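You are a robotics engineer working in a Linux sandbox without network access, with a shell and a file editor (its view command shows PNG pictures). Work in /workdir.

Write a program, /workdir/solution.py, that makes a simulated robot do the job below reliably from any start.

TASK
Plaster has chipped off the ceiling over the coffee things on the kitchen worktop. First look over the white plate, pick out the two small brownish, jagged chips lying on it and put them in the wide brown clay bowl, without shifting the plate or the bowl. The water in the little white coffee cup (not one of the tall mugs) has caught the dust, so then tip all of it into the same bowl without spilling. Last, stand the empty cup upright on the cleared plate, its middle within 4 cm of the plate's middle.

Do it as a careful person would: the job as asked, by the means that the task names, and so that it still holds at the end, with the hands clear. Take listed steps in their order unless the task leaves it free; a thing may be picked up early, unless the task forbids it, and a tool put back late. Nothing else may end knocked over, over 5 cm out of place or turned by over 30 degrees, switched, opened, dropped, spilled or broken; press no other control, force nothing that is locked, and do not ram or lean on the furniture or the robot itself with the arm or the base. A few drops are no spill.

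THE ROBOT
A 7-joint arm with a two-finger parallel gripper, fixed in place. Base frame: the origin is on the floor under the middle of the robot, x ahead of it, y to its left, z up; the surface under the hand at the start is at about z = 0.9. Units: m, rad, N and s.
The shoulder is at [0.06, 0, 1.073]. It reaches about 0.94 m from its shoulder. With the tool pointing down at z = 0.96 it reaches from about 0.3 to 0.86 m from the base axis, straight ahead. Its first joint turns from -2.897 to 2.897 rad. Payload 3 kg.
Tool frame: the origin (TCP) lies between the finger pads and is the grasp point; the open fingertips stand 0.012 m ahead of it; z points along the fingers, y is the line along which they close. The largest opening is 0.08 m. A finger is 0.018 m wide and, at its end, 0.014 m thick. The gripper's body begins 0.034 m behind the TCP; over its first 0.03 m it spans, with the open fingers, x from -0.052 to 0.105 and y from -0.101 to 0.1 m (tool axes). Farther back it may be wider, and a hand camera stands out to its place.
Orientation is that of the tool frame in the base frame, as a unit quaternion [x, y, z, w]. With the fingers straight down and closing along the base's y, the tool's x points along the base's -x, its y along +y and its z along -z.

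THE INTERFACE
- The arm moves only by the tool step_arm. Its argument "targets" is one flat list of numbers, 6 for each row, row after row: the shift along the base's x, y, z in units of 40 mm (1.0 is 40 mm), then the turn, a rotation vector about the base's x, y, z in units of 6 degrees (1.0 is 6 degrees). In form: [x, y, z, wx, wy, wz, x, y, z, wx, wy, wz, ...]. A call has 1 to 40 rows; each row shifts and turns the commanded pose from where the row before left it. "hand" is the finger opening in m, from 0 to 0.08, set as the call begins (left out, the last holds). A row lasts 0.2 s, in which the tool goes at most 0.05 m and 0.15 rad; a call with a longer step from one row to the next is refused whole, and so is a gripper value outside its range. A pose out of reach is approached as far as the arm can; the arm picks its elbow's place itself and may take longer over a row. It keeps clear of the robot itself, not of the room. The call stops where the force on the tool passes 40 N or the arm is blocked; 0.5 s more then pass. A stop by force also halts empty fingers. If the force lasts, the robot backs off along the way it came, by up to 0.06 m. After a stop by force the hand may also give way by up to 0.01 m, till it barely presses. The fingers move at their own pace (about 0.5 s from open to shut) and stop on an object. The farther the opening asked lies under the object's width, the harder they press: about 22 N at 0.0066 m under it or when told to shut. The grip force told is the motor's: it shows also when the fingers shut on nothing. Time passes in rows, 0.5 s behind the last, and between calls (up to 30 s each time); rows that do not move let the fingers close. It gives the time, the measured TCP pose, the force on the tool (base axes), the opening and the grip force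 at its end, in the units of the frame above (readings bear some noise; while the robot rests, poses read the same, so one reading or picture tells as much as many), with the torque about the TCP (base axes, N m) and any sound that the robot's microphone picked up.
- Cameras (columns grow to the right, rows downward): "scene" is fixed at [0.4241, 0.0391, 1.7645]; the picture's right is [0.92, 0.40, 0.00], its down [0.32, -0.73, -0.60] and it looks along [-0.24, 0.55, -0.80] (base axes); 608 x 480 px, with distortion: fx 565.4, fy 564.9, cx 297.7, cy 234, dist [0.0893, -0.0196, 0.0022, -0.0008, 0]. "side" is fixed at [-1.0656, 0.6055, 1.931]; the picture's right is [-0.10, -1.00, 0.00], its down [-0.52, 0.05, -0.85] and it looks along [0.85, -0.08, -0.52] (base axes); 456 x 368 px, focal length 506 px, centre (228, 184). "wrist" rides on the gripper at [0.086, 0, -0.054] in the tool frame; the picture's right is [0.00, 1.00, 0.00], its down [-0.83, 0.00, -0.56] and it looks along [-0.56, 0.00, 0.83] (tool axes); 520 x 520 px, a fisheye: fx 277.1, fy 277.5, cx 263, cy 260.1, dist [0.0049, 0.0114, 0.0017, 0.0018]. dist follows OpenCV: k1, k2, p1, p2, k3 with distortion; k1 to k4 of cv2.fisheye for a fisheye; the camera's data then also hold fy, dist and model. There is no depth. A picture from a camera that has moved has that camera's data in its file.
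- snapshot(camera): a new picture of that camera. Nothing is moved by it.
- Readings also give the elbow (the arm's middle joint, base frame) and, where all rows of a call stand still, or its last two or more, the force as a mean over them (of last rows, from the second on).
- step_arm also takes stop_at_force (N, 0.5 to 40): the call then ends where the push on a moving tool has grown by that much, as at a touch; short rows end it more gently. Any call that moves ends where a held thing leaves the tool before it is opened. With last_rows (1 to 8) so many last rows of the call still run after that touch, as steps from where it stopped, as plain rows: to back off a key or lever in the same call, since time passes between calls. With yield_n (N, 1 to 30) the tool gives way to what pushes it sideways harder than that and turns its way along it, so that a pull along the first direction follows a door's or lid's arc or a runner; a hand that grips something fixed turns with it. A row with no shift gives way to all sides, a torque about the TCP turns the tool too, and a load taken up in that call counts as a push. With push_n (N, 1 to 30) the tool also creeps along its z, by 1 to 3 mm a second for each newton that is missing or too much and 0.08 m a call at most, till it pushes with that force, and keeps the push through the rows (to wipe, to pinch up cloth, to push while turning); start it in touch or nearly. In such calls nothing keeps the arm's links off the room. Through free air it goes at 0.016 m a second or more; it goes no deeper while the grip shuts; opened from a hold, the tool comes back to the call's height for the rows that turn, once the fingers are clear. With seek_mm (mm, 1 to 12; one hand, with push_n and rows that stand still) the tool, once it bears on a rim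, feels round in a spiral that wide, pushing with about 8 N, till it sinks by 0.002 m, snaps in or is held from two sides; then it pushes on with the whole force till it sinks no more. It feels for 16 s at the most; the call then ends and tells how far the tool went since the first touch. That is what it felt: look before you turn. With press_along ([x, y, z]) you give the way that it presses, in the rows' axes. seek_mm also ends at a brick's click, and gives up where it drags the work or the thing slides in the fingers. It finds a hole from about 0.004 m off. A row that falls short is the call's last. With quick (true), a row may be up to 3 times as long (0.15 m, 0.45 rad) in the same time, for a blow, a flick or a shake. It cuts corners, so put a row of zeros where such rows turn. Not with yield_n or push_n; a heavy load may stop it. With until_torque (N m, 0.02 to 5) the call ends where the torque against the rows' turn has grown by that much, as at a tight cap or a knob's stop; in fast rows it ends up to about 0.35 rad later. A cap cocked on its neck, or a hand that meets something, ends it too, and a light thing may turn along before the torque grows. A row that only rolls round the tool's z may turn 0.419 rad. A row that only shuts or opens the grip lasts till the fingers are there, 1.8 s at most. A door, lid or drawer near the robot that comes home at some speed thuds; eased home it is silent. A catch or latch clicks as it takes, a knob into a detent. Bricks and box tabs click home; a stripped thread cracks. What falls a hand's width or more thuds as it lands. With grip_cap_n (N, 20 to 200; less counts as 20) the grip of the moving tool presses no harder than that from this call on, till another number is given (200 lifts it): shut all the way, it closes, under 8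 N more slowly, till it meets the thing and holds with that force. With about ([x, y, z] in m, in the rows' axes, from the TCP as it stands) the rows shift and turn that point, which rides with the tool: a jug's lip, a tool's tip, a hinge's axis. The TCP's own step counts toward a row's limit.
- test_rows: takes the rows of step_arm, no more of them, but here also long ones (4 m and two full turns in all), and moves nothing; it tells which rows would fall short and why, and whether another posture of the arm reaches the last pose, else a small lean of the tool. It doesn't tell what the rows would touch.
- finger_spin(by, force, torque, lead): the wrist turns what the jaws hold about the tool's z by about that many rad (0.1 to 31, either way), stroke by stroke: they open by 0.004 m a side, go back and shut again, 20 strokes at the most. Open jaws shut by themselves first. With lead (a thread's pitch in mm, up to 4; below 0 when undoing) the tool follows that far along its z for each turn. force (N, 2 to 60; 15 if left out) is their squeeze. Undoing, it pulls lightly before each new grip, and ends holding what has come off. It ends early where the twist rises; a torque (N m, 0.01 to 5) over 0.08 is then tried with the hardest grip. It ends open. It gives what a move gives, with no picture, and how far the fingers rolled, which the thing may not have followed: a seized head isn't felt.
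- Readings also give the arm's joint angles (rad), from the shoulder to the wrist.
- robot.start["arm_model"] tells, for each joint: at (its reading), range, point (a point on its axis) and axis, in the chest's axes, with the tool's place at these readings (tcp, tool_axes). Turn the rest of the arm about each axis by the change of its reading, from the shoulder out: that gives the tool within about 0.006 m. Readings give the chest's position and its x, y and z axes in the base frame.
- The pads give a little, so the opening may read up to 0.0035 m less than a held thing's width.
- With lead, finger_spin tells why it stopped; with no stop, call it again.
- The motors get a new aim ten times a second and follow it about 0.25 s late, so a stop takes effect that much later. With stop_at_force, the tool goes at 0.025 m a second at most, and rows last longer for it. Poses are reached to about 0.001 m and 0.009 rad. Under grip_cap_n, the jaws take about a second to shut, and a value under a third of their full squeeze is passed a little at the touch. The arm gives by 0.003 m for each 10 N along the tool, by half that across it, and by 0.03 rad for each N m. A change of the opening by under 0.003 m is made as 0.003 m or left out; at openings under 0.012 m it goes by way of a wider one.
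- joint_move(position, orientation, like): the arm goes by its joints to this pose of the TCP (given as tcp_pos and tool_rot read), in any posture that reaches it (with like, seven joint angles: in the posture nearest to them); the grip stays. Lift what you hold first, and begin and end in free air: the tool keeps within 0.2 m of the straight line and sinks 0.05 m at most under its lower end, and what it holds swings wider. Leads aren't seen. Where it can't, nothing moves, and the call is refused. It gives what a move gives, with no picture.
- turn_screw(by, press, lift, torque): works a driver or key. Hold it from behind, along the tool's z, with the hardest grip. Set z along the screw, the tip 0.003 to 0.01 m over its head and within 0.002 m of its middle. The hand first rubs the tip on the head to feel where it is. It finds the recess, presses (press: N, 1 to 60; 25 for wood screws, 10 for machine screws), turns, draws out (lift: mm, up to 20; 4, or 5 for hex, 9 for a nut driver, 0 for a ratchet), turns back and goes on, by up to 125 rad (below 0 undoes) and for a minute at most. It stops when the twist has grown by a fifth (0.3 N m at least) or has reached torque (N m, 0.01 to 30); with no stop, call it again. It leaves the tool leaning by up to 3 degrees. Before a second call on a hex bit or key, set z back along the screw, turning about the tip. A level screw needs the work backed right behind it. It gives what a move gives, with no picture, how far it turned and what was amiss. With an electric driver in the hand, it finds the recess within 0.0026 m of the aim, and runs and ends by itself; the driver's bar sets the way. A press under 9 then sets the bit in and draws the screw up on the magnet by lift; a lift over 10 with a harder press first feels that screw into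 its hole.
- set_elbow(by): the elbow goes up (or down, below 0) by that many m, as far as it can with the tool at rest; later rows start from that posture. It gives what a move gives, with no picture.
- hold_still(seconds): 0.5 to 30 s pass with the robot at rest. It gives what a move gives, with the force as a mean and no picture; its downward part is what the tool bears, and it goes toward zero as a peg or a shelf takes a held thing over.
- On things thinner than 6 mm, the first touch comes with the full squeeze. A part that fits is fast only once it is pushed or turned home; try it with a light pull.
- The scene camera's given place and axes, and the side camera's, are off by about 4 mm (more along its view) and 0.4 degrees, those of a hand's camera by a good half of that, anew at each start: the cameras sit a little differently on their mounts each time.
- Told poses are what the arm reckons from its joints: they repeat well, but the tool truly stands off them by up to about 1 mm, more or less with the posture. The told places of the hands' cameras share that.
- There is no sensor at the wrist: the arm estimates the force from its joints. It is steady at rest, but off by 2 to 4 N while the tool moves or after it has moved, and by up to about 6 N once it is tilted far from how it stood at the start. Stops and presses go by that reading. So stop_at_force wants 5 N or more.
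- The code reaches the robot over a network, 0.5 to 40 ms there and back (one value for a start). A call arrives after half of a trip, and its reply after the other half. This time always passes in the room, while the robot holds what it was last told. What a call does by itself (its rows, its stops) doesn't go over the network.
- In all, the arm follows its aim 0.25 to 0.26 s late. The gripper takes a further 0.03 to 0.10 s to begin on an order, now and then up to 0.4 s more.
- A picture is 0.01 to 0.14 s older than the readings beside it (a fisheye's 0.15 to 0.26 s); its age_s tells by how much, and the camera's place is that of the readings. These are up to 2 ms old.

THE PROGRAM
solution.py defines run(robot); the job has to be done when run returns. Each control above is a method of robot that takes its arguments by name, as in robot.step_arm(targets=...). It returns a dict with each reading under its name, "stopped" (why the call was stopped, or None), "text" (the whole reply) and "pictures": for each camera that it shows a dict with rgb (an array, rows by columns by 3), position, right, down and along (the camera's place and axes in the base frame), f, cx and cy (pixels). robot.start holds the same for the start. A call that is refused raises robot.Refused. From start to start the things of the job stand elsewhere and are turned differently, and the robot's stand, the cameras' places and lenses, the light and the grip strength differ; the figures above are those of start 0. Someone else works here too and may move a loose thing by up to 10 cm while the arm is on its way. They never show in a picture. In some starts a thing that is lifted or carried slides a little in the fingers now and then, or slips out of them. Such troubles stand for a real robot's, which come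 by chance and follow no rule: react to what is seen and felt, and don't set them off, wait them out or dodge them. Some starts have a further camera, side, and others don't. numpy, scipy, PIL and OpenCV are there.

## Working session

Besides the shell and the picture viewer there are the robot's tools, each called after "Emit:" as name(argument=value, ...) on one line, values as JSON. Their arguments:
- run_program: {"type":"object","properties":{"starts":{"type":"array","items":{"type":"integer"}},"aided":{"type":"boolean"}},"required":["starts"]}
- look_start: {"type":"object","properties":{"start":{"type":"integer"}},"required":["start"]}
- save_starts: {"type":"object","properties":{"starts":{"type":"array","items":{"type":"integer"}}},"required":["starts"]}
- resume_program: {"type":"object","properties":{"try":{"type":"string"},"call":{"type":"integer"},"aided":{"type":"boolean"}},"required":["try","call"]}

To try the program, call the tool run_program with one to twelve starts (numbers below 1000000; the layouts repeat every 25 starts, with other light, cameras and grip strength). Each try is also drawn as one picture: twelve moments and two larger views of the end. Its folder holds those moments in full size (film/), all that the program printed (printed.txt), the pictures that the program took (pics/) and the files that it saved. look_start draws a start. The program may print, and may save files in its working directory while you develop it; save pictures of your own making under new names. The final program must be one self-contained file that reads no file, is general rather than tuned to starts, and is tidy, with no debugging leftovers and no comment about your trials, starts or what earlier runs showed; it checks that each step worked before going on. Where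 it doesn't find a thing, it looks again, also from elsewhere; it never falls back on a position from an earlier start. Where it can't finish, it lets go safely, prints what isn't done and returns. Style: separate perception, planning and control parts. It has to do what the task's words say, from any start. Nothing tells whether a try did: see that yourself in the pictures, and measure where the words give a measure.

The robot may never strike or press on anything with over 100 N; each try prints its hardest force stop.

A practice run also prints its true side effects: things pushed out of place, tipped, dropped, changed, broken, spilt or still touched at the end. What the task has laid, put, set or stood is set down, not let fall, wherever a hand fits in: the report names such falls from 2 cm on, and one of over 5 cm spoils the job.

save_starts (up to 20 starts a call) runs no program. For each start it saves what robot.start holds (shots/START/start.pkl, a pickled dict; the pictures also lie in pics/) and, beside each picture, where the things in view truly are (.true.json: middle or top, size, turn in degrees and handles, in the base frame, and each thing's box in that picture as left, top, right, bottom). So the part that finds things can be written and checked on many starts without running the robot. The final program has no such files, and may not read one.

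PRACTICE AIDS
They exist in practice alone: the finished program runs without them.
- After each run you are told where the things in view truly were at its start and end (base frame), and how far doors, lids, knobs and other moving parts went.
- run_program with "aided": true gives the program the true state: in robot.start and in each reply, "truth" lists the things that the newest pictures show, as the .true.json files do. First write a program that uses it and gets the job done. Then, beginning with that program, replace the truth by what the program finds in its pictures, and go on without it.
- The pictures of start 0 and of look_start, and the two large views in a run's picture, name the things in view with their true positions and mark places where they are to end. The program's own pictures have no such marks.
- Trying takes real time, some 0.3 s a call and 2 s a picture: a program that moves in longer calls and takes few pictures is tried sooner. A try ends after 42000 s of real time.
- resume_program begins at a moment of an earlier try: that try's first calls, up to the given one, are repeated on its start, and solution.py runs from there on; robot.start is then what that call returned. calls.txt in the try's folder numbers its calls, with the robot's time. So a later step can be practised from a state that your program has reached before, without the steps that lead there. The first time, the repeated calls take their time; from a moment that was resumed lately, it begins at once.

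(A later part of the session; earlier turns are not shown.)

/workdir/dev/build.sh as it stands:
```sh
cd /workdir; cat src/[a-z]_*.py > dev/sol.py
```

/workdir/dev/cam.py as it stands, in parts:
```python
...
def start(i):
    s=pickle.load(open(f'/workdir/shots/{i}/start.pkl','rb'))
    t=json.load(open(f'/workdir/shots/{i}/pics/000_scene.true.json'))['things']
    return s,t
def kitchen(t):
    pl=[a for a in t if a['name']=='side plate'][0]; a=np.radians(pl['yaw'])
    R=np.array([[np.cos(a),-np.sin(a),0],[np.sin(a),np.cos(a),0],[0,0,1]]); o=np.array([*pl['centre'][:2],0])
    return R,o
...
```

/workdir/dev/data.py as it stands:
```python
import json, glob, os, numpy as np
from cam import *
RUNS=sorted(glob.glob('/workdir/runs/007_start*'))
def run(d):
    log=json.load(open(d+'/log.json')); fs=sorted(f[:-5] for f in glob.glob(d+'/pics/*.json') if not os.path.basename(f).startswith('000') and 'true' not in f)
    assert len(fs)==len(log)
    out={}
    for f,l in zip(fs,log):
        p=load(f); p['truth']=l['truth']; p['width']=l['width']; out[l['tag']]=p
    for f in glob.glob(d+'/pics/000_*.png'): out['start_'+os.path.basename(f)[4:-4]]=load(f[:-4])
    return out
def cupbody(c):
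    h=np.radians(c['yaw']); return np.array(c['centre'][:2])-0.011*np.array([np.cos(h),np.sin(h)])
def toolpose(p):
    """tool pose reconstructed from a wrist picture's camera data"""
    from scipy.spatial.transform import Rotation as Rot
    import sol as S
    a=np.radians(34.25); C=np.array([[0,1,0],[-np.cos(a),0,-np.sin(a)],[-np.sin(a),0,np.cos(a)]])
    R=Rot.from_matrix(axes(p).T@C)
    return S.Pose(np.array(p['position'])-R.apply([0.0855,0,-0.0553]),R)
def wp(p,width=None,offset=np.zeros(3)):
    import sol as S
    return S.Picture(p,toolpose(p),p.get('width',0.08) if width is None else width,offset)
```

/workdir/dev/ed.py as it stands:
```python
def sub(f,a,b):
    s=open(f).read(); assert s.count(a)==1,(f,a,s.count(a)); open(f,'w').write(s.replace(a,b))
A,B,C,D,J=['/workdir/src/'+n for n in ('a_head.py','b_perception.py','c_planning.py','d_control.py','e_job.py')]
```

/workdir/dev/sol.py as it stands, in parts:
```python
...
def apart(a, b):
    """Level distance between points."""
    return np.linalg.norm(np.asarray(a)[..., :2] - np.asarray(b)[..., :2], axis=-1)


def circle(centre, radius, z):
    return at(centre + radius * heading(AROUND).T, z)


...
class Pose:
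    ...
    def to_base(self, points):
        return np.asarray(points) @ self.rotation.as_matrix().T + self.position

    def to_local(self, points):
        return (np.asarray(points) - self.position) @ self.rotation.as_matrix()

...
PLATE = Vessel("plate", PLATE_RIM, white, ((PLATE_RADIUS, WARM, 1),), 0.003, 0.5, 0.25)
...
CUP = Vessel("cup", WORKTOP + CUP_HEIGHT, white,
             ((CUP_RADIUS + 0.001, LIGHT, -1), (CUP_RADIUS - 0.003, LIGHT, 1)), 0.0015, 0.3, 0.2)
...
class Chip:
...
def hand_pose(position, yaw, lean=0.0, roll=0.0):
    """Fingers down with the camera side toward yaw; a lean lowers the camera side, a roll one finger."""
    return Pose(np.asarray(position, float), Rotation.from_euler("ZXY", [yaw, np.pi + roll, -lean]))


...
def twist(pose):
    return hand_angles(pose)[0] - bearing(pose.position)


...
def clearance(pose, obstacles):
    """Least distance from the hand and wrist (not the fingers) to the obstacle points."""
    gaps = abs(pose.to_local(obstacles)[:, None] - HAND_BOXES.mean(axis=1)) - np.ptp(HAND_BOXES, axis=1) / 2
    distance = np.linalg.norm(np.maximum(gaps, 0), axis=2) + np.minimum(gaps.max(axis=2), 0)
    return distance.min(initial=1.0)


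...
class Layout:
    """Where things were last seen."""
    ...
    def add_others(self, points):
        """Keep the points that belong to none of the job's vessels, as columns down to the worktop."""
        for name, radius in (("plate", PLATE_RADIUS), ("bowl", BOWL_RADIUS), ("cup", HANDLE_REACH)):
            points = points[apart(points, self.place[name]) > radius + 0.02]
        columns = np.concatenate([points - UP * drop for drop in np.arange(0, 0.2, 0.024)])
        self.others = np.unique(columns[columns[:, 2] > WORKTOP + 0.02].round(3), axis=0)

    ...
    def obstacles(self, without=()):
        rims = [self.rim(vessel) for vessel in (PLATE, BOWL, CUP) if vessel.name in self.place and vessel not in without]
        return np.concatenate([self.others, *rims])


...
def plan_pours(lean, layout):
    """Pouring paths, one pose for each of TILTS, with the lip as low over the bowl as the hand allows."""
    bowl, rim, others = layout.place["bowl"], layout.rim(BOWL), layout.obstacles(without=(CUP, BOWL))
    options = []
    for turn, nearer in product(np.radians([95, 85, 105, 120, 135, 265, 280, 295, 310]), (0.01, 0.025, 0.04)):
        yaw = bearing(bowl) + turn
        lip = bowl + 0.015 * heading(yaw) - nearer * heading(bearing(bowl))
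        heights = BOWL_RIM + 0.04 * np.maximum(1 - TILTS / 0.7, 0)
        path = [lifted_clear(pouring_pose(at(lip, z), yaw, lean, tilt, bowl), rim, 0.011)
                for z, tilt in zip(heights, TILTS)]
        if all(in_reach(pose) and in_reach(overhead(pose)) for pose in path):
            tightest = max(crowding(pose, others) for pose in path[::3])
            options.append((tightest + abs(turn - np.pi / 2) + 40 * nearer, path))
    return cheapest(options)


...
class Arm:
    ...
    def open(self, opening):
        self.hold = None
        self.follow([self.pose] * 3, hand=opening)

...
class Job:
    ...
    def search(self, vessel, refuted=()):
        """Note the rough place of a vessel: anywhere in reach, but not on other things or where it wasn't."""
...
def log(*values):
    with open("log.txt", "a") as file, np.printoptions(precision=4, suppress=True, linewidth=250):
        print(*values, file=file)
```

```bash
cd /workdir/dev; cat > t21.py <<'EOF'
import sol as S, time
from cam import *
from data import cupbody
OB=[(0.117,0.27,.039,.994),(-0.045,0.335,.039,.994),(-0.13,0.37,.039,.994),(0.045,0.37,.039,.994),(-0.185,0.285,.027,.966),(0.245,0.30,.06,1.10)]
for i in range(25):
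    s,t=start(i); R,o=kitchen(t); g=lambda n:[a for a in t if a['name']==n]
    L=S.Layout(); L.place=dict(plate=o[:2],bowl=np.array(g('clay bowl')[0]['centre'][:2]),cup=cupbody(g('coffee cup')[0]))
    L.add_others(np.concatenate([S.circle((R@[x,y,0]+o)[:2],r,z)[::4] for x,y,r,z in OB])); row=[]
    for lean in (12,6,0):
        t0=time.time(); ps=S.plan_pours(np.radians(lean),L); p=ps[0]; b=L.place['bowl']
        lip=[q.to_base(S.hand_pose(np.zeros(3),0.,np.radians(lean)).to_local([-.03,0,.022])) for q in p]
        row.append('n%d tw%d lip%.0f gap%.0f'%(len(ps),np.degrees(S.twist(p[0])),1e3*S.apart(lip[0],b),1e3*min(S.clearance(q,L.obstacles(without=(S.CUP,S.BOWL))) for q in p)))
        if i==0: print(lean,[round(1e3*(x[2]-S.BOWL_RIM)) for x in lip],round(time.time()-t0,2))
    print(i,'r%.2f'%S.apart(b,S.SHOULDER),' | '.join(row))
EOF
python3 t21.py
```

```text
12 [40, 35, 30, 25, 21, 18, 14, 11, 7, 4, 1, 0, 0, 0, 0, 1, 3, 4, 6, 12, 20, 29, 40, 52, 75, 97] 0.34
6 [40, 35, 30, 25, 21, 18, 14, 11, 7, 4, 1, 1, 2, 3, 4, 6, 7, 8, 16, 24, 34, 44, 58, 80, 101, 122] 0.36
0 [40, 35, 30, 25, 21, 18, 14, 11, 7, 4, 5, 6, 7, 8, 9, 10, 11, 19, 28, 37, 48, 64, 85, 106, 126, 144] 0.38
0 r0.68 n23 tw81 lip17 gap94 | n23 tw81 lip17 gap101 | n23 tw81 lip17 gap106
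1 r0.68 n23 tw81 lip17 gap91 | n23 tw81 lip17 gap101 | n23 tw81 lip17 gap107
2 r0.74 n17 tw81 lip17 gap75 | n18 tw81 lip17 gap90 | n20 tw81 lip17 gap105
3 r0.72 n19 tw81 lip17 gap84 | n20 tw81 lip17 gap98 | n21 tw81 lip17 gap109
4 r0.61 n27 tw80 lip17 gap83 | n27 tw80 lip17 gap93 | n27 tw80 lip17 gap95
5 r0.76 n10 tw81 lip17 gap45 | n13 tw81 lip17 gap60 | n14 tw81 lip17 gap75
6 r0.72 n19 tw81 lip17 gap67 | n20 tw81 lip17 gap78 | n20 tw81 lip17 gap86
7 r0.60 n27 tw80 lip17 gap79 | n27 tw80 lip17 gap91 | n27 tw80 lip17 gap100
8 r0.72 n19 tw81 lip17 gap107 | n20 tw81 lip17 gap113 | n21 tw81 lip17 gap117
9 r0.65 n25 tw81 lip17 gap80 | n25 tw81 lip17 gap91 | n25 tw81 lip17 gap103
10 r0.71 n21 tw81 lip17 gap90 | n21 tw81 lip17 gap99 | n21 tw81 lip17 gap103
11 r0.72 n21 tw81 lip17 gap83 | n21 tw81 lip17 gap93 | n21 tw81 lip17 gap93
12 r0.74 n17 tw91 lip19 gap34 | n19 tw91 lip19 gap35 | n20 tw81 lip17 gap32
13 r0.66 n24 tw81 lip17 gap72 | n24 tw81 lip17 gap85 | n24 tw81 lip17 gap99
14 r0.63 n26 tw80 lip17 gap89 | n26 tw80 lip17 gap100 | n27 tw80 lip17 gap110
15 r0.65 n24 tw81 lip17 gap61 | n25 tw81 lip17 gap72 | n25 tw81 lip17 gap81
16 r0.77 n10 tw81 lip17 gap36 | n11 tw81 lip17 gap40 | n14 tw81 lip17 gap45
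17 r0.66 n24 tw81 lip17 gap80 | n24 tw81 lip17 gap85 | n24 tw81 lip17 gap90
18 r0.67 n23 tw81 lip17 gap85 | n23 tw81 lip17 gap93 | n24 tw81 lip17 gap94
19 r0.65 n24 tw81 lip17 gap95 | n25 tw81 lip17 gap100 | n25 tw81 lip17 gap104
20 r0.67 n23 tw81 lip17 gap60 | n23 tw81 lip17 gap73 | n24 tw81 lip17 gap87
21 r0.64 n25 tw80 lip17 gap90 | n26 tw80 lip17 gap97 | n26 tw80 lip17 gap101
22 r0.73 n19 tw81 lip17 gap92 | n20 tw81 lip17 gap96 | n20 tw81 lip17 gap101
23 r0.60 n27 tw80 lip17 gap94 | n27 tw80 lip17 gap108 | n27 tw80 lip17 gap113
24 r0.77 n6 tw81 lip28 gap50 | n7 tw81 lip28 gap62 | n12 tw81 lip17 gap65
```

```bash
cd /workdir/dev; python3 - <<'EOF'
from ed import *
sub(C,'''    for turn, nearer in product(np.radians([95, 85, 105, 120, 135, 265, 280, 295, 310]), (0.01, 0.025, 0.04)):''','''    for turn, nearer in product(POUR_TWISTS, (0.01, 0.025, 0.04)):''')
sub(C,'abs(turn - np.pi / 2) + 40','abs(turn - POUR_TWISTS[0]) + 40')
sub(C,'''TILTS = ''','''POUR_TWISTS = np.radians([95, 85, 105, 120, 135, 265, 280, 295, 310])
TILTS = ''')
EOF
sh build.sh; python3 t21.py | cut -c1-32 | awk '{print $4,$5}' | sort | uniq -c; cd ..; cat dev/sol.py - > solution.py <<'EOF'

_look, _plate, _pour, DONE = Job.look_at, Job.chips_on_plate, Job.pour, set()
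def once(key):
    new = key not in DONE; DONE.add(key)
    if new: log('FAKE', key)
    return new
def look_at(self, vessel, ahead, **o):
    p = _look(self, vessel, ahead, **o); L = self.layout.place
    if vessel is CUP and once('cup'): L['cup'] = L['cup'] + [-0.01, -0.09]
    if vessel is PLATE and self.has_cup and once('plate2'): L['plate'] = L['plate'] + [0.0, -0.09]
    return p
def chips_on_plate(self):
    chips = _plate(self); L = self.layout.place
    if once('plate'):
        d = np.array([0.0, -0.09]); L['plate'] = L['plate'] + d
        return [Chip(c.centre + d, c.outline + d) for c in chips]
    if once('bowl'): L['bowl'] = L['bowl'] + [0.05, -0.08]
    return chips
def pour(self, fussy):
    if once('bowl2'): self.layout.place['bowl'] = self.layout.place['bowl'] + [0.06, -0.08]
    return _pour(self, fussy)
Job.look_at, Job.chips_on_plate, Job.pour = look_at, chips_on_plate, pour
EOF
```

```text
      3 30, 26,
      2 tw81 lip17
      1 tw81 lip28
      8 tw90 lip19
     14 tw91 lip19
```

Emit:
run_program(starts=[31,62], aided=true)

```text
start 31: the program ran to its end; ended at 271 s after 153 calls; force stops 0; side effects: none; picture: runs/056_start31/film.png
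truly, at the start (base frame, m): plaster flake middle [0.129, 0.561, 0.91], turned 0.0 degrees; clay bowl middle [0.438, 0.618, 0.931], turned -99.0 degrees; plaster flake middle [0.19, 0.6, 0.91], turned 1.0 degrees; coffee cup middle [-0.013, 0.516, 0.926], turned 125.0 degrees; side plate middle [0.16, 0.58, 0.908], turned 0.0 degrees; cleaning cloth middle [-0.19, 0.629, 0.905], its own corners [[-0.234, 0.575, 0.903], [-0.229, 0.573, 0.905], [-0.227, 0.574, 0.906], [-0.232, 0.577, 0.909]], 27% lying open
truly, at the end (base frame, m): clay bowl middle [0.438, 0.618, 0.931], turned -99.0 degrees; coffee cup middle [0.156, 0.573, 0.934], turned -118.0 degrees; side plate middle [0.16, 0.58, 0.908], turned 0.0 degrees; oven timer dial middle [0.406, 0.33, 0.785], turned to -0.0 degrees (shut 0.0, open 270.0)
truly, parts that move: spin speed dial turns from 0 (shut) to 120 (open) degrees: 60 at the start, 60 to 60 on the way, 60 at the end; programme dial turns from 0 (shut) to 300 (open) degrees: 0 at the start, 0 to 0 on the way, 0 at the end; soap drawer slides from 0 (shut) to 160 (open) mm: 0 at the start, 0 to 0 on the way, 0 at the end; oven timer dial turns from 0 (shut) to 270 (open) degrees: -0 at the start, -0 to -0 on the way, -0 at the end; half load button slides from 0 (shut) to 4 (open) mm: -0 at the start, -0 to -0 on the way, -0 at the end; oven mode dial turns from 0 (shut) to 180 (open) degrees: 0 at the start, 0 to 0 on the way, 0 at the end

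start 62: the program ran to its end; ended at 257 s after 152 calls; force stops 0; side effects: none; picture: runs/056_start62/film.png
truly, at the start (base frame, m): plaster flake middle [0.179, 0.511, 0.91], turned 0.0 degrees; clay bowl middle [0.458, 0.619, 0.931], turned -104.0 degrees; plaster flake middle [0.24, 0.55, 0.91], turned 1.0 degrees; coffee cup middle [0.025, 0.545, 0.926], turned -49.0 degrees; side plate middle [0.21, 0.53, 0.908], turned 0.0 degrees; cleaning cloth middle [-0.14, 0.579, 0.905], its own corners [[-0.184, 0.525, 0.903], [-0.179, 0.523, 0.905], [-0.177, 0.524, 0.906], [-0.182, 0.527, 0.909]], 27% lying open
truly, at the end (base frame, m): clay bowl middle [0.458, 0.619, 0.931], turned -104.0 degrees; coffee cup middle [0.201, 0.529, 0.934], turned -165.0 degrees; side plate middle [0.21, 0.53, 0.908], turned 0.0 degrees
truly, parts that move: washer power button slides from 0 (shut) to 4 (open) mm: -0 at the start, -0 to -0 on the way, -0 at the end; washer start button slides from 0 (shut) to 4 (open) mm: -0 at the start, -0 to -0 on the way, -0 at the end; half load button slides from 0 (shut) to 4 (open) mm: -0 at the start, -0 to -0 on the way, -0 at the end; spin speed dial turns from 0 (shut) to 120 (open) degrees: 60 at the start, 60 to 60 on the way, 60 at the end; soap drawer slides from 0 (shut) to 160 (open) mm: 0 at the start, 0 to 0 on the way, 0 at the end; programme dial turns from 0 (shut) to 300 (open) degrees: 0 at the start, 0 to 0 on the way, 0 at the end; oven timer dial turns from 0 (shut) to 270 (open) degrees: -0 at the start, -0 to -0 on the way, -0 at the end
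```

```bash
cd /workdir; cp dev/sol.py solution.py; for s in 31 62; do echo == $s; cat runs/056_start$s/printed.txt; grep -E "FAKE|EVENT|in bowl|search|water|set down|pour twist|measure (cup|plate)" runs/056_start$s/log.txt | cut -c1-70 | tr '\n' ';' | cut -c1-2600; echo; done
```

```text
== 31
EVENT round the mast;search plate 0.84799343 [0.159 0.588];search plate 0.84726864 [0.159 0.588];search bowl 0.5488867 [0.44  0.628];search cup 0.63955396 [-0.0105  0.513 ];measure plate 0.85 [0.1609 0.5805] 0.0953 1.0;measure plate 0.84 [0.1574 0.581 ] 0.0954 1.0;measure plate 0.84 [0.1574 0.581 ] 0.0954 1.0;measure plate 0.86 [0.1592 0.5807] 0.0951 1.0;FAKE plate;in bowl 0 on plate [array([0.1308, 0.4691]), array([0.1927, 0.5099])];EVENT chip not seen again;measure plate 0.78 [0.1585 0.5803] 0.0952 0.92;measure plate 0.87 [0.1589 0.5807] 0.095 1.0;FAKE bowl;in bowl 0 on plate [array([0.1306, 0.5591]), array([0.1924, 0.5997])];EVENT release put off;measure plate 0.87 [0.1587 0.5806] 0.095 1.0;in bowl 1 on plate [array([0.1923, 0.5998])];measure plate 0.87 [0.1593 0.5805] 0.0952 1.0;in bowl 2 on plate [];measure cup 0.68 [-0.0093  0.5083] 0.0308 1.0;FAKE cup;water True off plate 0.24122179142098873;measure cup 0.15 [-0.0291  0.3426] 0.0312 0.4;EVENT cup not there;measure cup 0.66 [-0.0098  0.507 ] 0.0312 1.0;measure cup 0.71 [-0.0095  0.5071] 0.0307 1.0;water True off plate 0.1840757609210427;measure cup 0.52 [-0.0086  0.5086] 0.031 0.82;FAKE bowl2;EVENT bowl not there;pour twist 101.38284174434 0 0.031044620748765003;measure plate 0.66 [0.1594 0.5806] 0.0952 0.79;FAKE plate2;measure plate 0.42 [0.1589 0.5808] 0.0957 0.57;EVENT plate not there;measure plate 0.66 [0.1593 0.5805] 0.0953 0.79;measure plate 0.66 [0.1595 0.5809] 0.0956 0.81;set down -0.7;measure cup 0.61 [0.1583 0.5815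] 0.0304 1.0;water False off plate 0.0013210851045215009;

== 62
EVENT round the mast;search plate 0.8249728 [0.201 0.531];search plate 0.8245219 [0.201 0.534];search bowl 0.5899525 [0.452 0.624];search cup 0.5558871 [0.0075 0.552 ];measure plate 0.85 [0.2114 0.5301] 0.0954 1.0;measure plate 0.85 [0.209  0.5297] 0.0955 1.0;measure plate 0.85 [0.209  0.5297] 0.0955 1.0;measure plate 0.87 [0.2102 0.5297] 0.095 1.0;FAKE plate;in bowl 0 on plate [array([0.1817, 0.4184]), array([0.2435, 0.4587])];EVENT chip not seen again;measure plate 0.85 [0.2104 0.5292] 0.0955 0.98;measure plate 0.87 [0.21   0.5303] 0.095 1.0;FAKE bowl;in bowl 0 on plate [array([0.1813, 0.5088]), array([0.2434, 0.549 ])];EVENT release put off;measure plate 0.87 [0.2101 0.5299] 0.095 1.0;in bowl 1 on plate [array([0.2436, 0.5486])];measure plate 0.87 [0.2099 0.53  ] 0.095 1.0;in bowl 2 on plate [];measure cup 0.7 [0.0184 0.5509] 0.0307 1.0;FAKE cup;water True off plate 0.2130298015711745;measure cup 0.14 [0.0054 0.3788] 0.0302 0.31;EVENT cup not there;measure cup 0.66 [0.0184 0.55  ] 0.0311 1.0;measure cup 0.65 [0.0183 0.551 ] 0.0307 0.99;water True off plate 0.1927811988933303;measure cup 0.63 [0.0198 0.5494] 0.0309 0.97;FAKE bowl2;EVENT bowl not there;pour twist 91.36655170608468 0 0.03843838870670473;measure plate 0.65 [0.2106 0.5302] 0.0949 0.78;FAKE plate2;measure plate 0.42 [0.2106 0.5297] 0.0959 0.53;EVENT plate not there;measure plate 0.66 [0.2106 0.5303] 0.095 0.79;measure plate 0.68 [0.21   0.5301] 0.0951 0.8;set down -0.0;measure cup 0.61 [0.2092 0.5301] 0.0303 0.99;water False off plate 0.0008238670050148877;
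```

Emit:
run_program(starts=[601,602,603,605,606,609,610,611,612,613,616,624])

```text
start 601: the program ran to its end; ended at 194 s after 114 calls; force stops 0; side effects: none; picture: runs/057_start601/film.png
truly, at the start (base frame, m): plaster flake middle [0.129, 0.561, 0.91], turned 0.0 degrees; clay bowl middle [0.423, 0.573, 0.931], turned 13.0 degrees; plaster flake middle [0.19, 0.6, 0.91], turned 1.0 degrees; coffee cup middle [-0.014, 0.519, 0.926], turned 162.0 degrees; side plate middle [0.16, 0.58, 0.908], turned 0.0 degrees
truly, at the end (base frame, m): plaster flake middle [0.419, 0.572, 0.908], turned 21.0 degrees; clay bowl middle [0.423, 0.573, 0.931], turned 13.0 degrees; plaster flake middle [0.438, 0.613, 0.908], turned -15.0 degrees; coffee cup middle [0.153, 0.587, 0.934], turned 146.0 degrees; side plate middle [0.161, 0.582, 0.908], turned 0.0 degrees; oven timer dial middle [0.406, 0.33, 0.785], turned to -0.0 degrees (shut 0.0, open 270.0)
truly, parts that move: oven timer dial turns from 0 (shut) to 270 (open) degrees: -0 at the start, -0 to -0 on the way, -0 at the end; oven mode dial turns from 0 (shut) to 180 (open) degrees: -0 at the start, -0 to -0 on the way, -0 at the end; oven temperature dial turns from 0 (shut) to 240 (open) degrees: -0 at the start, -0 to -0 on the way, -0 at the end; front left hob knob turns from 0 (shut) to 150 (open) degrees: 0 at the start, 0 to 0 on the way, 0 at the end

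start 602: the program ran to its end; ended at 192 s after 107 calls; force stops 0; side effects: none; picture: runs/057_start602/film.png
truly, at the start (base frame, m): plaster flake middle [0.229, 0.511, 0.91], turned 0.0 degrees; clay bowl middle [0.553, 0.55, 0.931], turned 110.0 degrees; plaster flake middle [0.29, 0.55, 0.91], turned 1.0 degrees; coffee cup middle [0.166, 0.719, 0.926], turned -33.0 degrees; side plate middle [0.26, 0.53, 0.908], turned 0.0 degrees; cleaning cloth middle [-0.09, 0.579, 0.905], its own corners [[-0.134, 0.525, 0.903], [-0.129, 0.523, 0.905], [-0.127, 0.524, 0.906], [-0.132, 0.527, 0.909]], 27% lying open
truly, at the end (base frame, m): clay bowl middle [0.553, 0.55, 0.931], turned 110.0 degrees; coffee cup middle [0.254, 0.525, 0.934], turned -146.0 degrees; side plate middle [0.26, 0.53, 0.908], turned -1.0 degrees
truly, parts that move: programme dial turns from 0 (shut) to 300 (open) degrees: 0 at the start, 0 to 0 on the way, 0 at the end; spin speed dial turns from 0 (shut) to 120 (open) degrees: 60 at the start, 60 to 60 on the way, 60 at the end; oven timer dial turns from 0 (shut) to 270 (open) degrees: -0 at the start, -0 to -0 on the way, -0 at the end; half load button slides from 0 (shut) to 4 (open) mm: -0 at the start, -0 to -0 on the way, -0 at the end; washer start button slides from 0 (shut) to 4 (open) mm: -0 at the start, -0 to -0 on the way, -0 at the end

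start 603: the program ran to its end; ended at 191 s after 110 calls; force stops 0; side effects: none; picture: runs/057_start603/film.png
truly, at the start (base frame, m): plaster flake middle [0.229, 0.511, 0.91], turned 0.0 degrees; clay bowl middle [0.541, 0.539, 0.931], turned -7.0 degrees; plaster flake middle [0.29, 0.55, 0.91], turned 1.0 degrees; coffee cup middle [0.073, 0.694, 0.926], turned -49.0 degrees; side plate middle [0.26, 0.53, 0.908], turned 0.0 degrees
truly, at the end (base frame, m): clay bowl middle [0.541, 0.539, 0.931], turned -7.0 degrees; coffee cup middle [0.249, 0.529, 0.934], turned -170.0 degrees; side plate middle [0.26, 0.529, 0.908], turned 0.0 degrees
truly, parts that move: oven timer dial turns from 0 (shut) to 270 (open) degrees: -0 at the start, -0 to -0 on the way, -0 at the end; oven mode dial turns from 0 (shut) to 180 (open) degrees: -0 at the start, -0 to -0 on the way, -0 at the end

start 605: the program ran to its end; ended at 202 s after 104 calls; force stops 0; side effects: none; picture: runs/057_start605/film.png
truly, at the start (base frame, m): plaster flake middle [0.229, 0.511, 0.91], turned 0.0 degrees; clay bowl middle [0.554, 0.584, 0.931], turned -11.0 degrees; plaster flake middle [0.29, 0.55, 0.91], turned 1.0 degrees; coffee cup middle [0.181, 0.69, 0.926], turned 34.0 degrees; side plate middle [0.26, 0.53, 0.908], turned 0.0 degrees; cleaning cloth middle [-0.09, 0.579, 0.905], its own corners [[-0.134, 0.525, 0.903], [-0.129, 0.523, 0.905], [-0.127, 0.524, 0.906], [-0.132, 0.527, 0.909]], 27% lying open
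truly, at the end (base frame, m): clay bowl middle [0.554, 0.584, 0.931], turned -11.0 degrees; coffee cup middle [0.256, 0.532, 0.934], turned -169.0 degrees; side plate middle [0.264, 0.533, 0.908], turned 0.0 degrees
truly, parts that move: programme dial turns from 0 (shut) to 300 (open) degrees: 0 at the start, 0 to 0 on the way, 0 at the end; spin speed dial turns from 0 (shut) to 120 (open) degrees: 60 at the start, 60 to 60 on the way, 60 at the end; oven timer dial turns from 0 (shut) to 270 (open) degrees: -0 at the start, -0 to -0 on the way, -0 at the end; half load button slides from 0 (shut) to 4 (open) mm: -0 at the start, -0 to -0 on the way, -0 at the end; washer start button slides from 0 (shut) to 4 (open) mm: -0 at the start, -0 to -0 on the way, -0 at the end; oven mode dial turns from 0 (shut) to 180 (open) degrees: -0 at the start, -0 to -0 on the way, -0 at the end

start 606: the program ran to its end; ended at 203 s after 111 calls; force stops 0; side effects: none; picture: runs/057_start606/film.png
truly, at the start (base frame, m): plaster flake middle [0.129, 0.561, 0.91], turned 0.0 degrees; clay bowl middle [0.438, 0.618, 0.931], turned -99.0 degrees; plaster flake middle [0.19, 0.6, 0.91], turned 1.0 degrees; coffee cup middle [-0.013, 0.516, 0.926], turned 125.0 degrees; side plate middle [0.16, 0.58, 0.908], turned 0.0 degrees; cleaning cloth middle [-0.19, 0.629, 0.905], its own corners [[-0.234, 0.575, 0.903], [-0.229, 0.573, 0.905], [-0.227, 0.574, 0.906], [-0.232, 0.577, 0.909]], 27% lying open
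truly, at the end (base frame, m): plaster flake middle [0.435, 0.623, 0.908], turned -6.0 degrees; clay bowl middle [0.438, 0.618, 0.931], turned -99.0 degrees; plaster flake middle [0.443, 0.605, 0.908], turned 41.0 degrees; coffee cup middle [0.156, 0.574, 0.934], turned -119.0 degrees; side plate middle [0.16, 0.582, 0.908], turned 1.0 degrees; oven timer dial middle [0.406, 0.33, 0.785], turned to -0.0 degrees (shut 0.0, open 270.0)
truly, parts that move: programme dial turns from 0 (shut) to 300 (open) degrees: 0 at the start, 0 to 0 on the way, 0 at the end; oven timer dial turns from 0 (shut) to 270 (open) degrees: -0 at the start, -0 to -0 on the way, -0 at the end; oven mode dial turns from 0 (shut) to 180 (open) degrees: -0 at the start, -0 to -0 on the way, -0 at the end; oven temperature dial turns from 0 (shut) to 240 (open) degrees: -0 at the start, -0 to -0 on the way, -0 at the end

start 609: the program ran to its end; ended at 181 s after 115 calls; force stops 0; side effects: none; picture: runs/057_start609/film.png
truly, at the start (base frame, m): plaster flake middle [0.179, 0.561, 0.91], turned 0.0 degrees; clay bowl middle [0.447, 0.519, 0.931], turned -96.0 degrees; plaster flake middle [0.24, 0.6, 0.91], turned 1.0 degrees; coffee cup middle [0.178, 0.744, 0.926], turned -109.0 degrees; side plate middle [0.21, 0.58, 0.908], turned 0.0 degrees
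truly, at the end (base frame, m): clay bowl middle [0.447, 0.519, 0.931], turned -96.0 degrees; plaster flake middle [0.416, 0.496, 0.909], turned -29.0 degrees; coffee cup middle [0.202, 0.58, 0.934], turned -166.0 degrees; side plate middle [0.21, 0.58, 0.908], turned 0.0 degrees
truly, parts that move: front left hob knob turns from 0 (shut) to 150 (open) degrees: 0 at the start, 0 to 0 on the way, 0 at the end; back left hob knob turns from 0 (shut) to 150 (open) degrees: 0 at the start, 0 to 0 on the way, 0 at the end; oven mode dial turns from 0 (shut) to 180 (open) degrees: -0 at the start, -0 to -0 on the way, -0 at the end; programme dial turns from 0 (shut) to 300 (open) degrees: 0 at the start, 0 to 0 on the way, 0 at the end; spin speed dial turns from 0 (shut) to 120 (open) degrees: 60 at the start, 60 to 60 on the way, 60 at the end; oven timer dial turns from 0 (shut) to 270 (open) degrees: -0 at the start, -0 to -0 on the way, -0 at the end

start 610: the program ran to its end; ended at 185 s after 117 calls; force stops 0; side effects: none; picture: runs/057_start610/film.png
truly, at the start (base frame, m): plaster flake middle [0.229, 0.511, 0.91], turned 0.0 degrees; clay bowl middle [0.526, 0.535, 0.931], turned -148.0 degrees; plaster flake middle [0.29, 0.55, 0.91], turned 1.0 degrees; coffee cup middle [0.067, 0.649, 0.926], turned -120.0 degrees; side plate middle [0.26, 0.53, 0.908], turned 0.0 degrees; cleaning cloth middle [-0.09, 0.579, 0.905], its own corners [[-0.134, 0.525, 0.903], [-0.129, 0.523, 0.905], [-0.127, 0.524, 0.906], [-0.132, 0.527, 0.909]], 27% lying open
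truly, at the end (base frame, m): clay bowl middle [0.526, 0.535, 0.931], turned -148.0 degrees; coffee cup middle [0.251, 0.529, 0.934], turned -170.0 degrees; side plate middle [0.26, 0.53, 0.908], turned 0.0 degrees
truly, parts that move: programme dial turns from 0 (shut) to 300 (open) degrees: 0 at the start, 0 to 0 on the way, 0 at the end; spin speed dial turns from 0 (shut) to 120 (open) degrees: 60 at the start, 60 to 60 on the way, 60 at the end; oven timer dial turns from 0 (shut) to 270 (open) degrees: -0 at the start, -0 to -0 on the way, -0 at the end; half load button slides from 0 (shut) to 4 (open) mm: -0 at the start, -0 to -0 on the way, -0 at the end; washer start button slides from 0 (shut) to 4 (open) mm: -0 at the start, -0 to -0 on the way, -0 at the end

start 611: the program ran to its end; ended at 334 s after 182 calls; force stops 2, the hardest at 40 N; side effects: none; picture: runs/057_start611/film.png
truly, at the start (base frame, m): plaster flake middle [0.229, 0.561, 0.91], turned 0.0 degrees; clay bowl middle [0.488, 0.574, 0.931], turned -92.0 degrees; plaster flake middle [0.29, 0.6, 0.91], turned 1.0 degrees; coffee cup middle [0.07, 0.478, 0.926], turned -107.0 degrees; side plate middle [0.26, 0.58, 0.908], turned 0.0 degrees; cleaning cloth middle [-0.09, 0.629, 0.905], its own corners [[-0.134, 0.575, 0.903], [-0.129, 0.573, 0.905], [-0.127, 0.574, 0.906], [-0.132, 0.577, 0.909]], 27% lying open
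truly, at the end (base frame, m): plaster flake middle [0.254, 0.529, 0.912], turned 122.0 degrees; clay bowl middle [0.488, 0.574, 0.931], turned -92.0 degrees; plaster flake middle [0.485, 0.582, 0.908], turned 26.0 degrees; coffee cup middle [0.07, 0.478, 0.926], turned -107.0 degrees; side plate middle [0.258, 0.589, 0.908], turned -8.0 degrees
truly, parts that move: programme dial turns from 0 (shut) to 300 (open) degrees: 0 at the start, 0 to 0 on the way, 0 at the end; spin speed dial turns from 0 (shut) to 120 (open) degrees: 60 at the start, 60 to 60 on the way, 60 at the end; oven timer dial turns from 0 (shut) to 270 (open) degrees: -0 at the start, -0 to -0 on the way, -0 at the end; half load button slides from 0 (shut) to 4 (open) mm: -0 at the start, -0 to -0 on the way, -0 at the end; washer start button slides from 0 (shut) to 4 (open) mm: -0 at the start, -0 to -0 on the way, -0 at the end; washer power button slides from 0 (shut) to 4 (open) mm: -0 at the start, -0 to -0 on the way, -0 at the end
Stopped: a chip can't be picked up. Not done: putting the chips in the bowl, emptying the cup and standing it on the plate.

start 612: the program ran to its end; ended at 239 s after 143 calls; force stops 0; side effects: none; picture: runs/057_start612/film.png
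truly, at the start (base frame, m): plaster flake middle [0.179, 0.511, 0.91], turned 0.0 degrees; clay bowl middle [0.458, 0.619, 0.931], turned -104.0 degrees; plaster flake middle [0.24, 0.55, 0.91], turned 1.0 degrees; coffee cup middle [0.025, 0.545, 0.926], turned -49.0 degrees; side plate middle [0.21, 0.53, 0.908], turned 0.0 degrees
truly, at the end (base frame, m): clay bowl middle [0.457, 0.62, 0.931], turned -104.0 degrees; coffee cup middle [0.201, 0.53, 0.934], turned -171.0 degrees; side plate middle [0.21, 0.53, 0.908], turned 0.0 degrees
truly, parts that move: oven timer dial turns from 0 (shut) to 270 (open) degrees: -0 at the start, -0 to -0 on the way, -0 at the end; oven mode dial turns from 0 (shut) to 180 (open) degrees: 0 at the start, 0 to 0 on the way, 0 at the end

start 613: the program ran to its end; ended at 241 s after 135 calls; force stops 0; side effects: flake broken; picture: runs/057_start613/film.png
truly, at the start (base frame, m): plaster flake middle [0.179, 0.461, 0.91], turned 0.0 degrees; clay bowl middle [0.485, 0.503, 0.931], turned 161.0 degrees; plaster flake middle [0.24, 0.5, 0.91], turned 1.0 degrees; coffee cup middle [0.031, 0.585, 0.926], turned -155.0 degrees; side plate middle [0.21, 0.48, 0.908], turned 0.0 degrees; cream pot middle [0.025, 0.765, 0.933], turned 0.0 degrees; cleaning cloth middle [-0.14, 0.529, 0.905], its own corners [[-0.184, 0.475, 0.903], [-0.179, 0.473, 0.905], [-0.177, 0.474, 0.906], [-0.182, 0.477, 0.909]], 27% lying open; mug middle [0.175, 0.831, 0.947], turned 80.0 degrees; mug middle [0.069, 0.853, 0.947], turned 170.0 degrees
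truly, at the end (base frame, m): plaster flake middle [0.479, 0.507, 0.908], turned -8.0 degrees; clay bowl middle [0.485, 0.503, 0.931], turned 162.0 degrees; plaster flake middle [13.901, 7.947, -59.999], turned 30.0 degrees; coffee cup middle [0.202, 0.482, 0.934], turned -179.0 degrees; side plate middle [0.21, 0.481, 0.908], turned 0.0 degrees
truly, parts that move: programme dial turns from 0 (shut) to 300 (open) degrees: 0 at the start, 0 to 0 on the way, 0 at the end; spin speed dial turns from 0 (shut) to 120 (open) degrees: 60 at the start, 60 to 60 on the way, 60 at the end; oven timer dial turns from 0 (shut) to 270 (open) degrees: -0 at the start, -0 to -0 on the way, -0 at the end; half load button slides from 0 (shut) to 4 (open) mm: -0 at the start, -0 to -0 on the way, -0 at the end; washer start button slides from 0 (shut) to 4 (open) mm: -0 at the start, -0 to -0 on the way, -0 at the end

start 616: the program ran to its end; ended at 204 s after 102 calls; force stops 0; side effects: none; picture: runs/057_start616/film.png
truly, at the start (base frame, m): plaster flake middle [0.179, 0.561, 0.91], turned 0.0 degrees; clay bowl middle [0.454, 0.657, 0.931], turned 167.0 degrees; plaster flake middle [0.24, 0.6, 0.91], turned 1.0 degrees; coffee cup middle [0.048, 0.573, 0.926], turned 17.0 degrees; side plate middle [0.21, 0.58, 0.908], turned 0.0 degrees
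truly, at the end (base frame, m): clay bowl middle [0.454, 0.657, 0.931], turned 167.0 degrees; coffee cup middle [0.204, 0.578, 0.934], turned -161.0 degrees; side plate middle [0.21, 0.58, 0.908], turned 0.0 degrees
truly, parts that move: oven timer dial turns from 0 (shut) to 270 (open) degrees: -0 at the start, -0 to -0 on the way, -0 at the end; oven mode dial turns from 0 (shut) to 180 (open) degrees: 0 at the start, 0 to 0 on the way, 0 at the end; oven temperature dial turns from 0 (shut) to 240 (open) degrees: -0 at the start, -0 to -0 on the way, -0 at the end; front left hob knob turns from 0 (shut) to 150 (open) degrees: 0 at the start, 0 to 0 on the way, 0 at the end

start 624: the program ran to its end; ended at 200 s after 96 calls; force stops 0; side effects: none; picture: runs/057_start624/film.png
truly, at the start (base frame, m): plaster flake middle [0.559, 0.234, 0.91], turned -45.0 degrees; clay bowl middle [0.829, 0.078, 0.931], turned 107.0 degrees; plaster flake middle [0.629, 0.219, 0.91], turned -44.0 degrees; coffee cup middle [0.413, 0.263, 0.926], turned 151.0 degrees; side plate middle [0.594, 0.226, 0.908], turned -45.0 degrees
truly, at the end (base frame, m): clay bowl middle [0.829, 0.078, 0.931], turned 107.0 degrees; coffee cup middle [0.589, 0.233, 0.934], turned 129.0 degrees; side plate middle [0.594, 0.226, 0.908], turned -45.0 degrees
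truly, parts that move: oven timer dial turns from 0 (shut) to 270 (open) degrees: -0 at the start, -0 to -0 on the way, -0 at the end
```

```bash
cd /workdir; cat dev/pin.sh; cat > dev/pk.py <<'EOF'
import sys,glob,re
for d in [d for a in sys.argv[1:] for d in sorted(glob.glob('/workdir/runs/%s*'%a))]:
    L=open(d+'/log.txt').read().splitlines()
    print(d[-12:], [l for l in L if l.startswith('quick')][:1])
    for i,l in enumerate(L):
        if l.startswith('chip ['):
            m=re.match(r'chip \[(.*?)\].*angles \[(.*?)\] open (\S+)',l); a=[round(float(x)) for x in m.group(2).split()]
            s='  %s %s o%.1f'%([round(float(x)*1e3) for x in m.group(1).split()],a,float(m.group(3))*1e3); on=False
            for k in L[i+1:]:
                if k.startswith('touch'): s+=' t'+k.split()[1]; on=True; n=0
                elif k.startswith('EVENT'): s+=' '+k[6:20]
                elif k.startswith('  rows') and on:
                    F=re.search(r'F \[(.*?)\] w (\S+) (\S+)',k); n+=1
                    if n<=5: s+=' |Fz%.0f w%.1f g%.0f'%(float(F.group(1).split(',')[2]),float(F.group(2))*1e3,float(F.group(3)))+('!' if 'passed' in k else '')
                elif k.startswith('in bowl'): break
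            print(s)
EOF
python3 dev/pk.py 057
```

```text
grep -v '^measure' $1/log.txt | awk '/^chip/{on=0; match($0,/angles \[ *[0-9.]*/); printf "\ny%d ",substr($0,RSTART+8,RLENGTH-8)} /^touch/{printf "T%s ",$2; on=1; next} on&&/rows/{match($0,/F \[[^]]*\]/); f=substr($0,RSTART,RLENGTH); split(f,a,", "); match($0,/w [0-9.]* [0-9.]*/); split(substr($0,RSTART+2,RLENGTH-2),w," "); printf "%.0f,%.0f:%.1f/%.0f ",($5-0.9)*1000,a[3],w[1]*1000,w[2]; if($5+0>0.95)on=0} /^EVENT/{printf "X"; on=0}'; echo
057_start601 ['quick False 2.5']
  [131, 558] [378, 0, 0] o23.8 t0.8 |Fz-1 w14.6 g18 |Fz0 w14.6 g18 |Fz-1 w14.6 g17 |Fz-1 w14.6 g18 |Fz-1 w29.8 g0
  [194, 600] [362, -1, 1] o21.7 t-0.2 |Fz11 w5.0 g21 |Fz-1 w3.1 g26 |Fz-0 w3.1 g25 |Fz-3 w3.1 g25 |Fz-3 w3.1 g25
057_start602 ['quick False 3.299999999999997']
  [232, 509] [201, 0, 0] o24.0 t0.5 |Fz-2 w14.8 g18 |Fz-1 w14.8 g18 |Fz-0 w14.8 g18 |Fz1 w14.4 g18 |Fz1 w29.6 g0
  [294, 548] [192, 0, 0] o21.9 t0.6 |Fz-1 w4.6 g18 |Fz-3 w4.6 g19 |Fz-2 w4.6 g20 |Fz-0 w4.6 g19 |Fz-0 w30.4 g0
057_start603 ['quick False 3.6999999999999993']
  [231, 510] [201, 0, 0] o24.4 t-0.2 |Fz1 w14.7 g18 |Fz-2 w14.7 g17 |Fz-1 w14.7 g18 |Fz1 w14.7 g17 |Fz2 w29.7 g0
  [294, 550] [197, 0, 0] o22.3 t-0.2 |Fz1 w5.1 g22 |Fz-1 w5.1 g21 |Fz-1 w4.8 g21 |Fz2 w4.8 g21 |Fz0 w29.9 g0
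057_start605 ['quick False 3.200000000000003']
  [233, 508] [376, 0, 0] o24.2 t1.3 |Fz-0 w14.8 g18 |Fz-1 w14.8 g18 |Fz-1 w14.8 g18 |Fz1 w14.8 g18 |Fz1 w29.5 g0
  [296, 549] [362, -1, 0] o22.3 t1.0 |Fz9 w4.3 g18 |Fz-2 w4.3 g18 |Fz-2 w4.3 g18 |Fz-1 w4.3 g18 |Fz-1 w4.3 g18
057_start606 ['quick False 3.6999999999999957']
  [131, 559] [198, 0, 0] o23.6 t0.9 |Fz-3 w14.9 g18 |Fz-2 w14.9 g18 |Fz-1 w14.9 g18 |Fz-1 w14.9 g18 |Fz-1 w29.8 g0
  [193, 599] [197, 0, 0] o21.7 t0.2 |Fz1 w3.4 g33 |Fz-1 w3.7 g20 |Fz-0 w3.7 g20 |Fz0 w3.7 g19 |Fz0 w29.8 g0
057_start609 ['quick False 2.700000000000003']
  [183, 559] [198, 0, 0] o24.0 t0.3 |Fz-1 w14.6 g18 |Fz-1 w14.6 g18 |Fz-1 w14.6 g18 |Fz-0 w14.6 g18 |Fz-1 w29.6 g0
  [245, 600] [198, 0, 0] o21.6 t0.4 |Fz2 w4.8 g25 |Fz-1 w4.8 g25 |Fz0 w4.8 g25 |Fz0 w4.8 g25 |Fz0 w29.9 g0
057_start610 ['quick True 1.1000000000000014']
  [232, 508] [196, 0, 0] o24.2 t0.2 |Fz1 w20.2 g0 |Fz1 w16.3 g0 |Fz1 w14.7 g20 |Fz1 w14.7 g20 |Fz-2 w14.7 g20
  [294, 549] [202, 0, 0] o22.3 t-0.2 |Fz1 w18.6 g0 |Fz0 w15.6 g0 |Fz0 w14.3 g6 |Fz0 w13.7 g22 |Fz0 w13.7 g22
057_start611 ['quick False 2.6999999999999993']
  [232, 558] [198, 0, 0] o23.5 t0.9 |Fz1 w14.6 g18 |Fz1 w0.0 g0 chip slipped [ |Fz0 w0.0 g18 |Fz1 w0.0 g19 |Fz0 w0.0 g19
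  [221, 547] [209, -6, 1] o23.7 t1.1 |Fz8 w11.5 g18 |Fz1 w0.0 g13 chip slipped [ |Fz0 w0.0 g13 |Fz1 w0.0 g12 |Fz2 w0.0 g13
  [224, 538] [178, -3, 4] o24.0 t1.2 |Fz8 w11.2 g15 |Fz1 w0.0 g9 chip slipped [ |Fz1 w0.0 g8 |Fz0 w0.0 g8 |Fz1 w0.0 g9
  [214, 530] [314, -1, -7] o24.8 t1.4 |Fz11 w0.0 g7 chip missed |Fz1 w24.9 g0 |Fz2 w24.9 g0 |Fz0 w24.9 g0 |Fz0 w24.9 g0
  [217, 532] [334, 1, -6] o27.6 t1.6 |Fz7 w0.0 g1 chip missed |Fz4 w28.0 g0 |Fz1 w28.0 g0 |Fz2 w28.0 g0 |Fz-1 w28.0 g0
  [291, 598] [179, 1, -1] o28.2 t0.4 |Fz9 w4.5 g26 |Fz1 w4.5 g26 |Fz0 w4.5 g26 |Fz2 w4.5 g27 |Fz2 w30.5 g0
  [233, 551] [338, 1, -3] o23.6 t1.4 |Fz9 w0.0 g4 chip missed |Fz1 w24.1 g0 |Fz0 w24.1 g0 |Fz3 w24.1 g0 |Fz2 w24.1 g0
  [238, 549] [332, 0, -3] o27.4 t1.5 |Fz5 w11.8 g20 |Fz1 w0.0 g15 chip slipped [ |Fz1 w0.0 g15 |Fz2 w0.0 g14 |Fz1 w0.0 g15
  [238, 544] [302, -3, -4] o27.9 t1.3 |Fz1 w0.0 g2! chip missed |Fz1 w28.0 g0 |Fz0 w28.0 g0 |Fz2 w28.0 g0 |Fz0 w28.0 g0
  [250, 538] [271, -6, -1] o30.1 t1.3 |Fz10 w0.0 g14 chip missed |Fz1 w30.0 g0 |Fz2 w30.0 g0 |Fz1 w30.0 g0 |Fz1 w30.0 g0
  [253, 535] [270, -8, 0] o24.0 t1.3 |Fz6 w0.0 g20 chip missed |Fz0 w24.1 g0 |Fz1 w24.1 g0 |Fz1 w24.1 g0 |Fz2 w24.1 g0
  [256, 533] [280, -8, -1] o26.8 t1.3 |Fz6 w13.4 g16 |Fz2 w0.0 g0 chip slipped [ |Fz1 w0.0 g0 |Fz0 w0.0 g0 |Fz2 w0.0 g0
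  [254, 536] [290, -5, -3] o26.9 t1.5 |Fz9 w0.0 g7 chip missed |Fz1 w26.9 g0 |Fz1 w26.9 g0 |Fz1 w26.9 g0 |Fz1 w26.9 g0
  [256, 533] [305, -4, -5] o30.1 t0.7 |Fz3 w0.0 g17! chip missed |Fz0 w30.0 g0 |Fz1 w30.0 g0 |Fz2 w30.0 g0 |Fz0 w30.0 g0
057_start612 ['quick False 3.900000000000002']
  [182, 509] [197, 0, 0] o23.8 t0.6 |Fz-0 w14.5 g19 |Fz1 w14.5 g19 |Fz-0 w14.5 g19 |Fz0 w14.5 g19 |Fz0 w29.7 g0
  [244, 550] [197, 0, 0] o21.9 t0.8 |Fz6 w5.0 g20 |Fz0 w5.0 g20 |Fz-1 w5.0 g20 |Fz1 w5.0 g20 |Fz1 w30.0 g0
057_start613 ['quick False 2.8999999999999986']
  [184, 459] [200, 0, 0] o23.9 t0.3 |Fz1 w14.8 g17 |Fz-0 w14.8 g18 |Fz2 w14.8 g17 |Fz0 w14.8 g17 |Fz-1 w14.8 g16
  [245, 499] [200, 0, 0] o21.2 t0.6 |Fz6 w4.2 g19 |Fz-0 w4.2 g18 |Fz0 w4.2 g18 |Fz2 w4.2 g19 |Fz2 w30.2 g0
057_start616 ['quick False 2.6999999999999993']
  [184, 559] [372, 0, 0] o23.1 t1.0 |Fz2 w14.8 g18 |Fz-1 w14.8 g18 |Fz-0 w14.8 g18 |Fz2 w14.8 g18 |Fz2 w29.7 g0
  [246, 600] [193, 0, 0] o21.8 t0.8 |Fz2 w13.2 g18 |Fz-0 w13.2 g17 |Fz1 w13.2 g17 |Fz2 w13.2 g17 |Fz2 w30.2 g0
057_start624 ['quick False 3.1000000000000014']
  [632, 214] [331, 0, 0] o23.1 t0.5 |Fz3 w4.5 g17 |Fz-0 w4.5 g16 |Fz0 w4.5 g17 |Fz0 w4.5 g17 |Fz0 w30.6 g0
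  [560, 230] [335, 0, 0] o23.9 t0.8 |Fz1 w14.7 g16 |Fz-0 w14.7 g17 |Fz1 w14.7 g17 |Fz0 w14.7 g17 |Fz0 w29.7 g0
```

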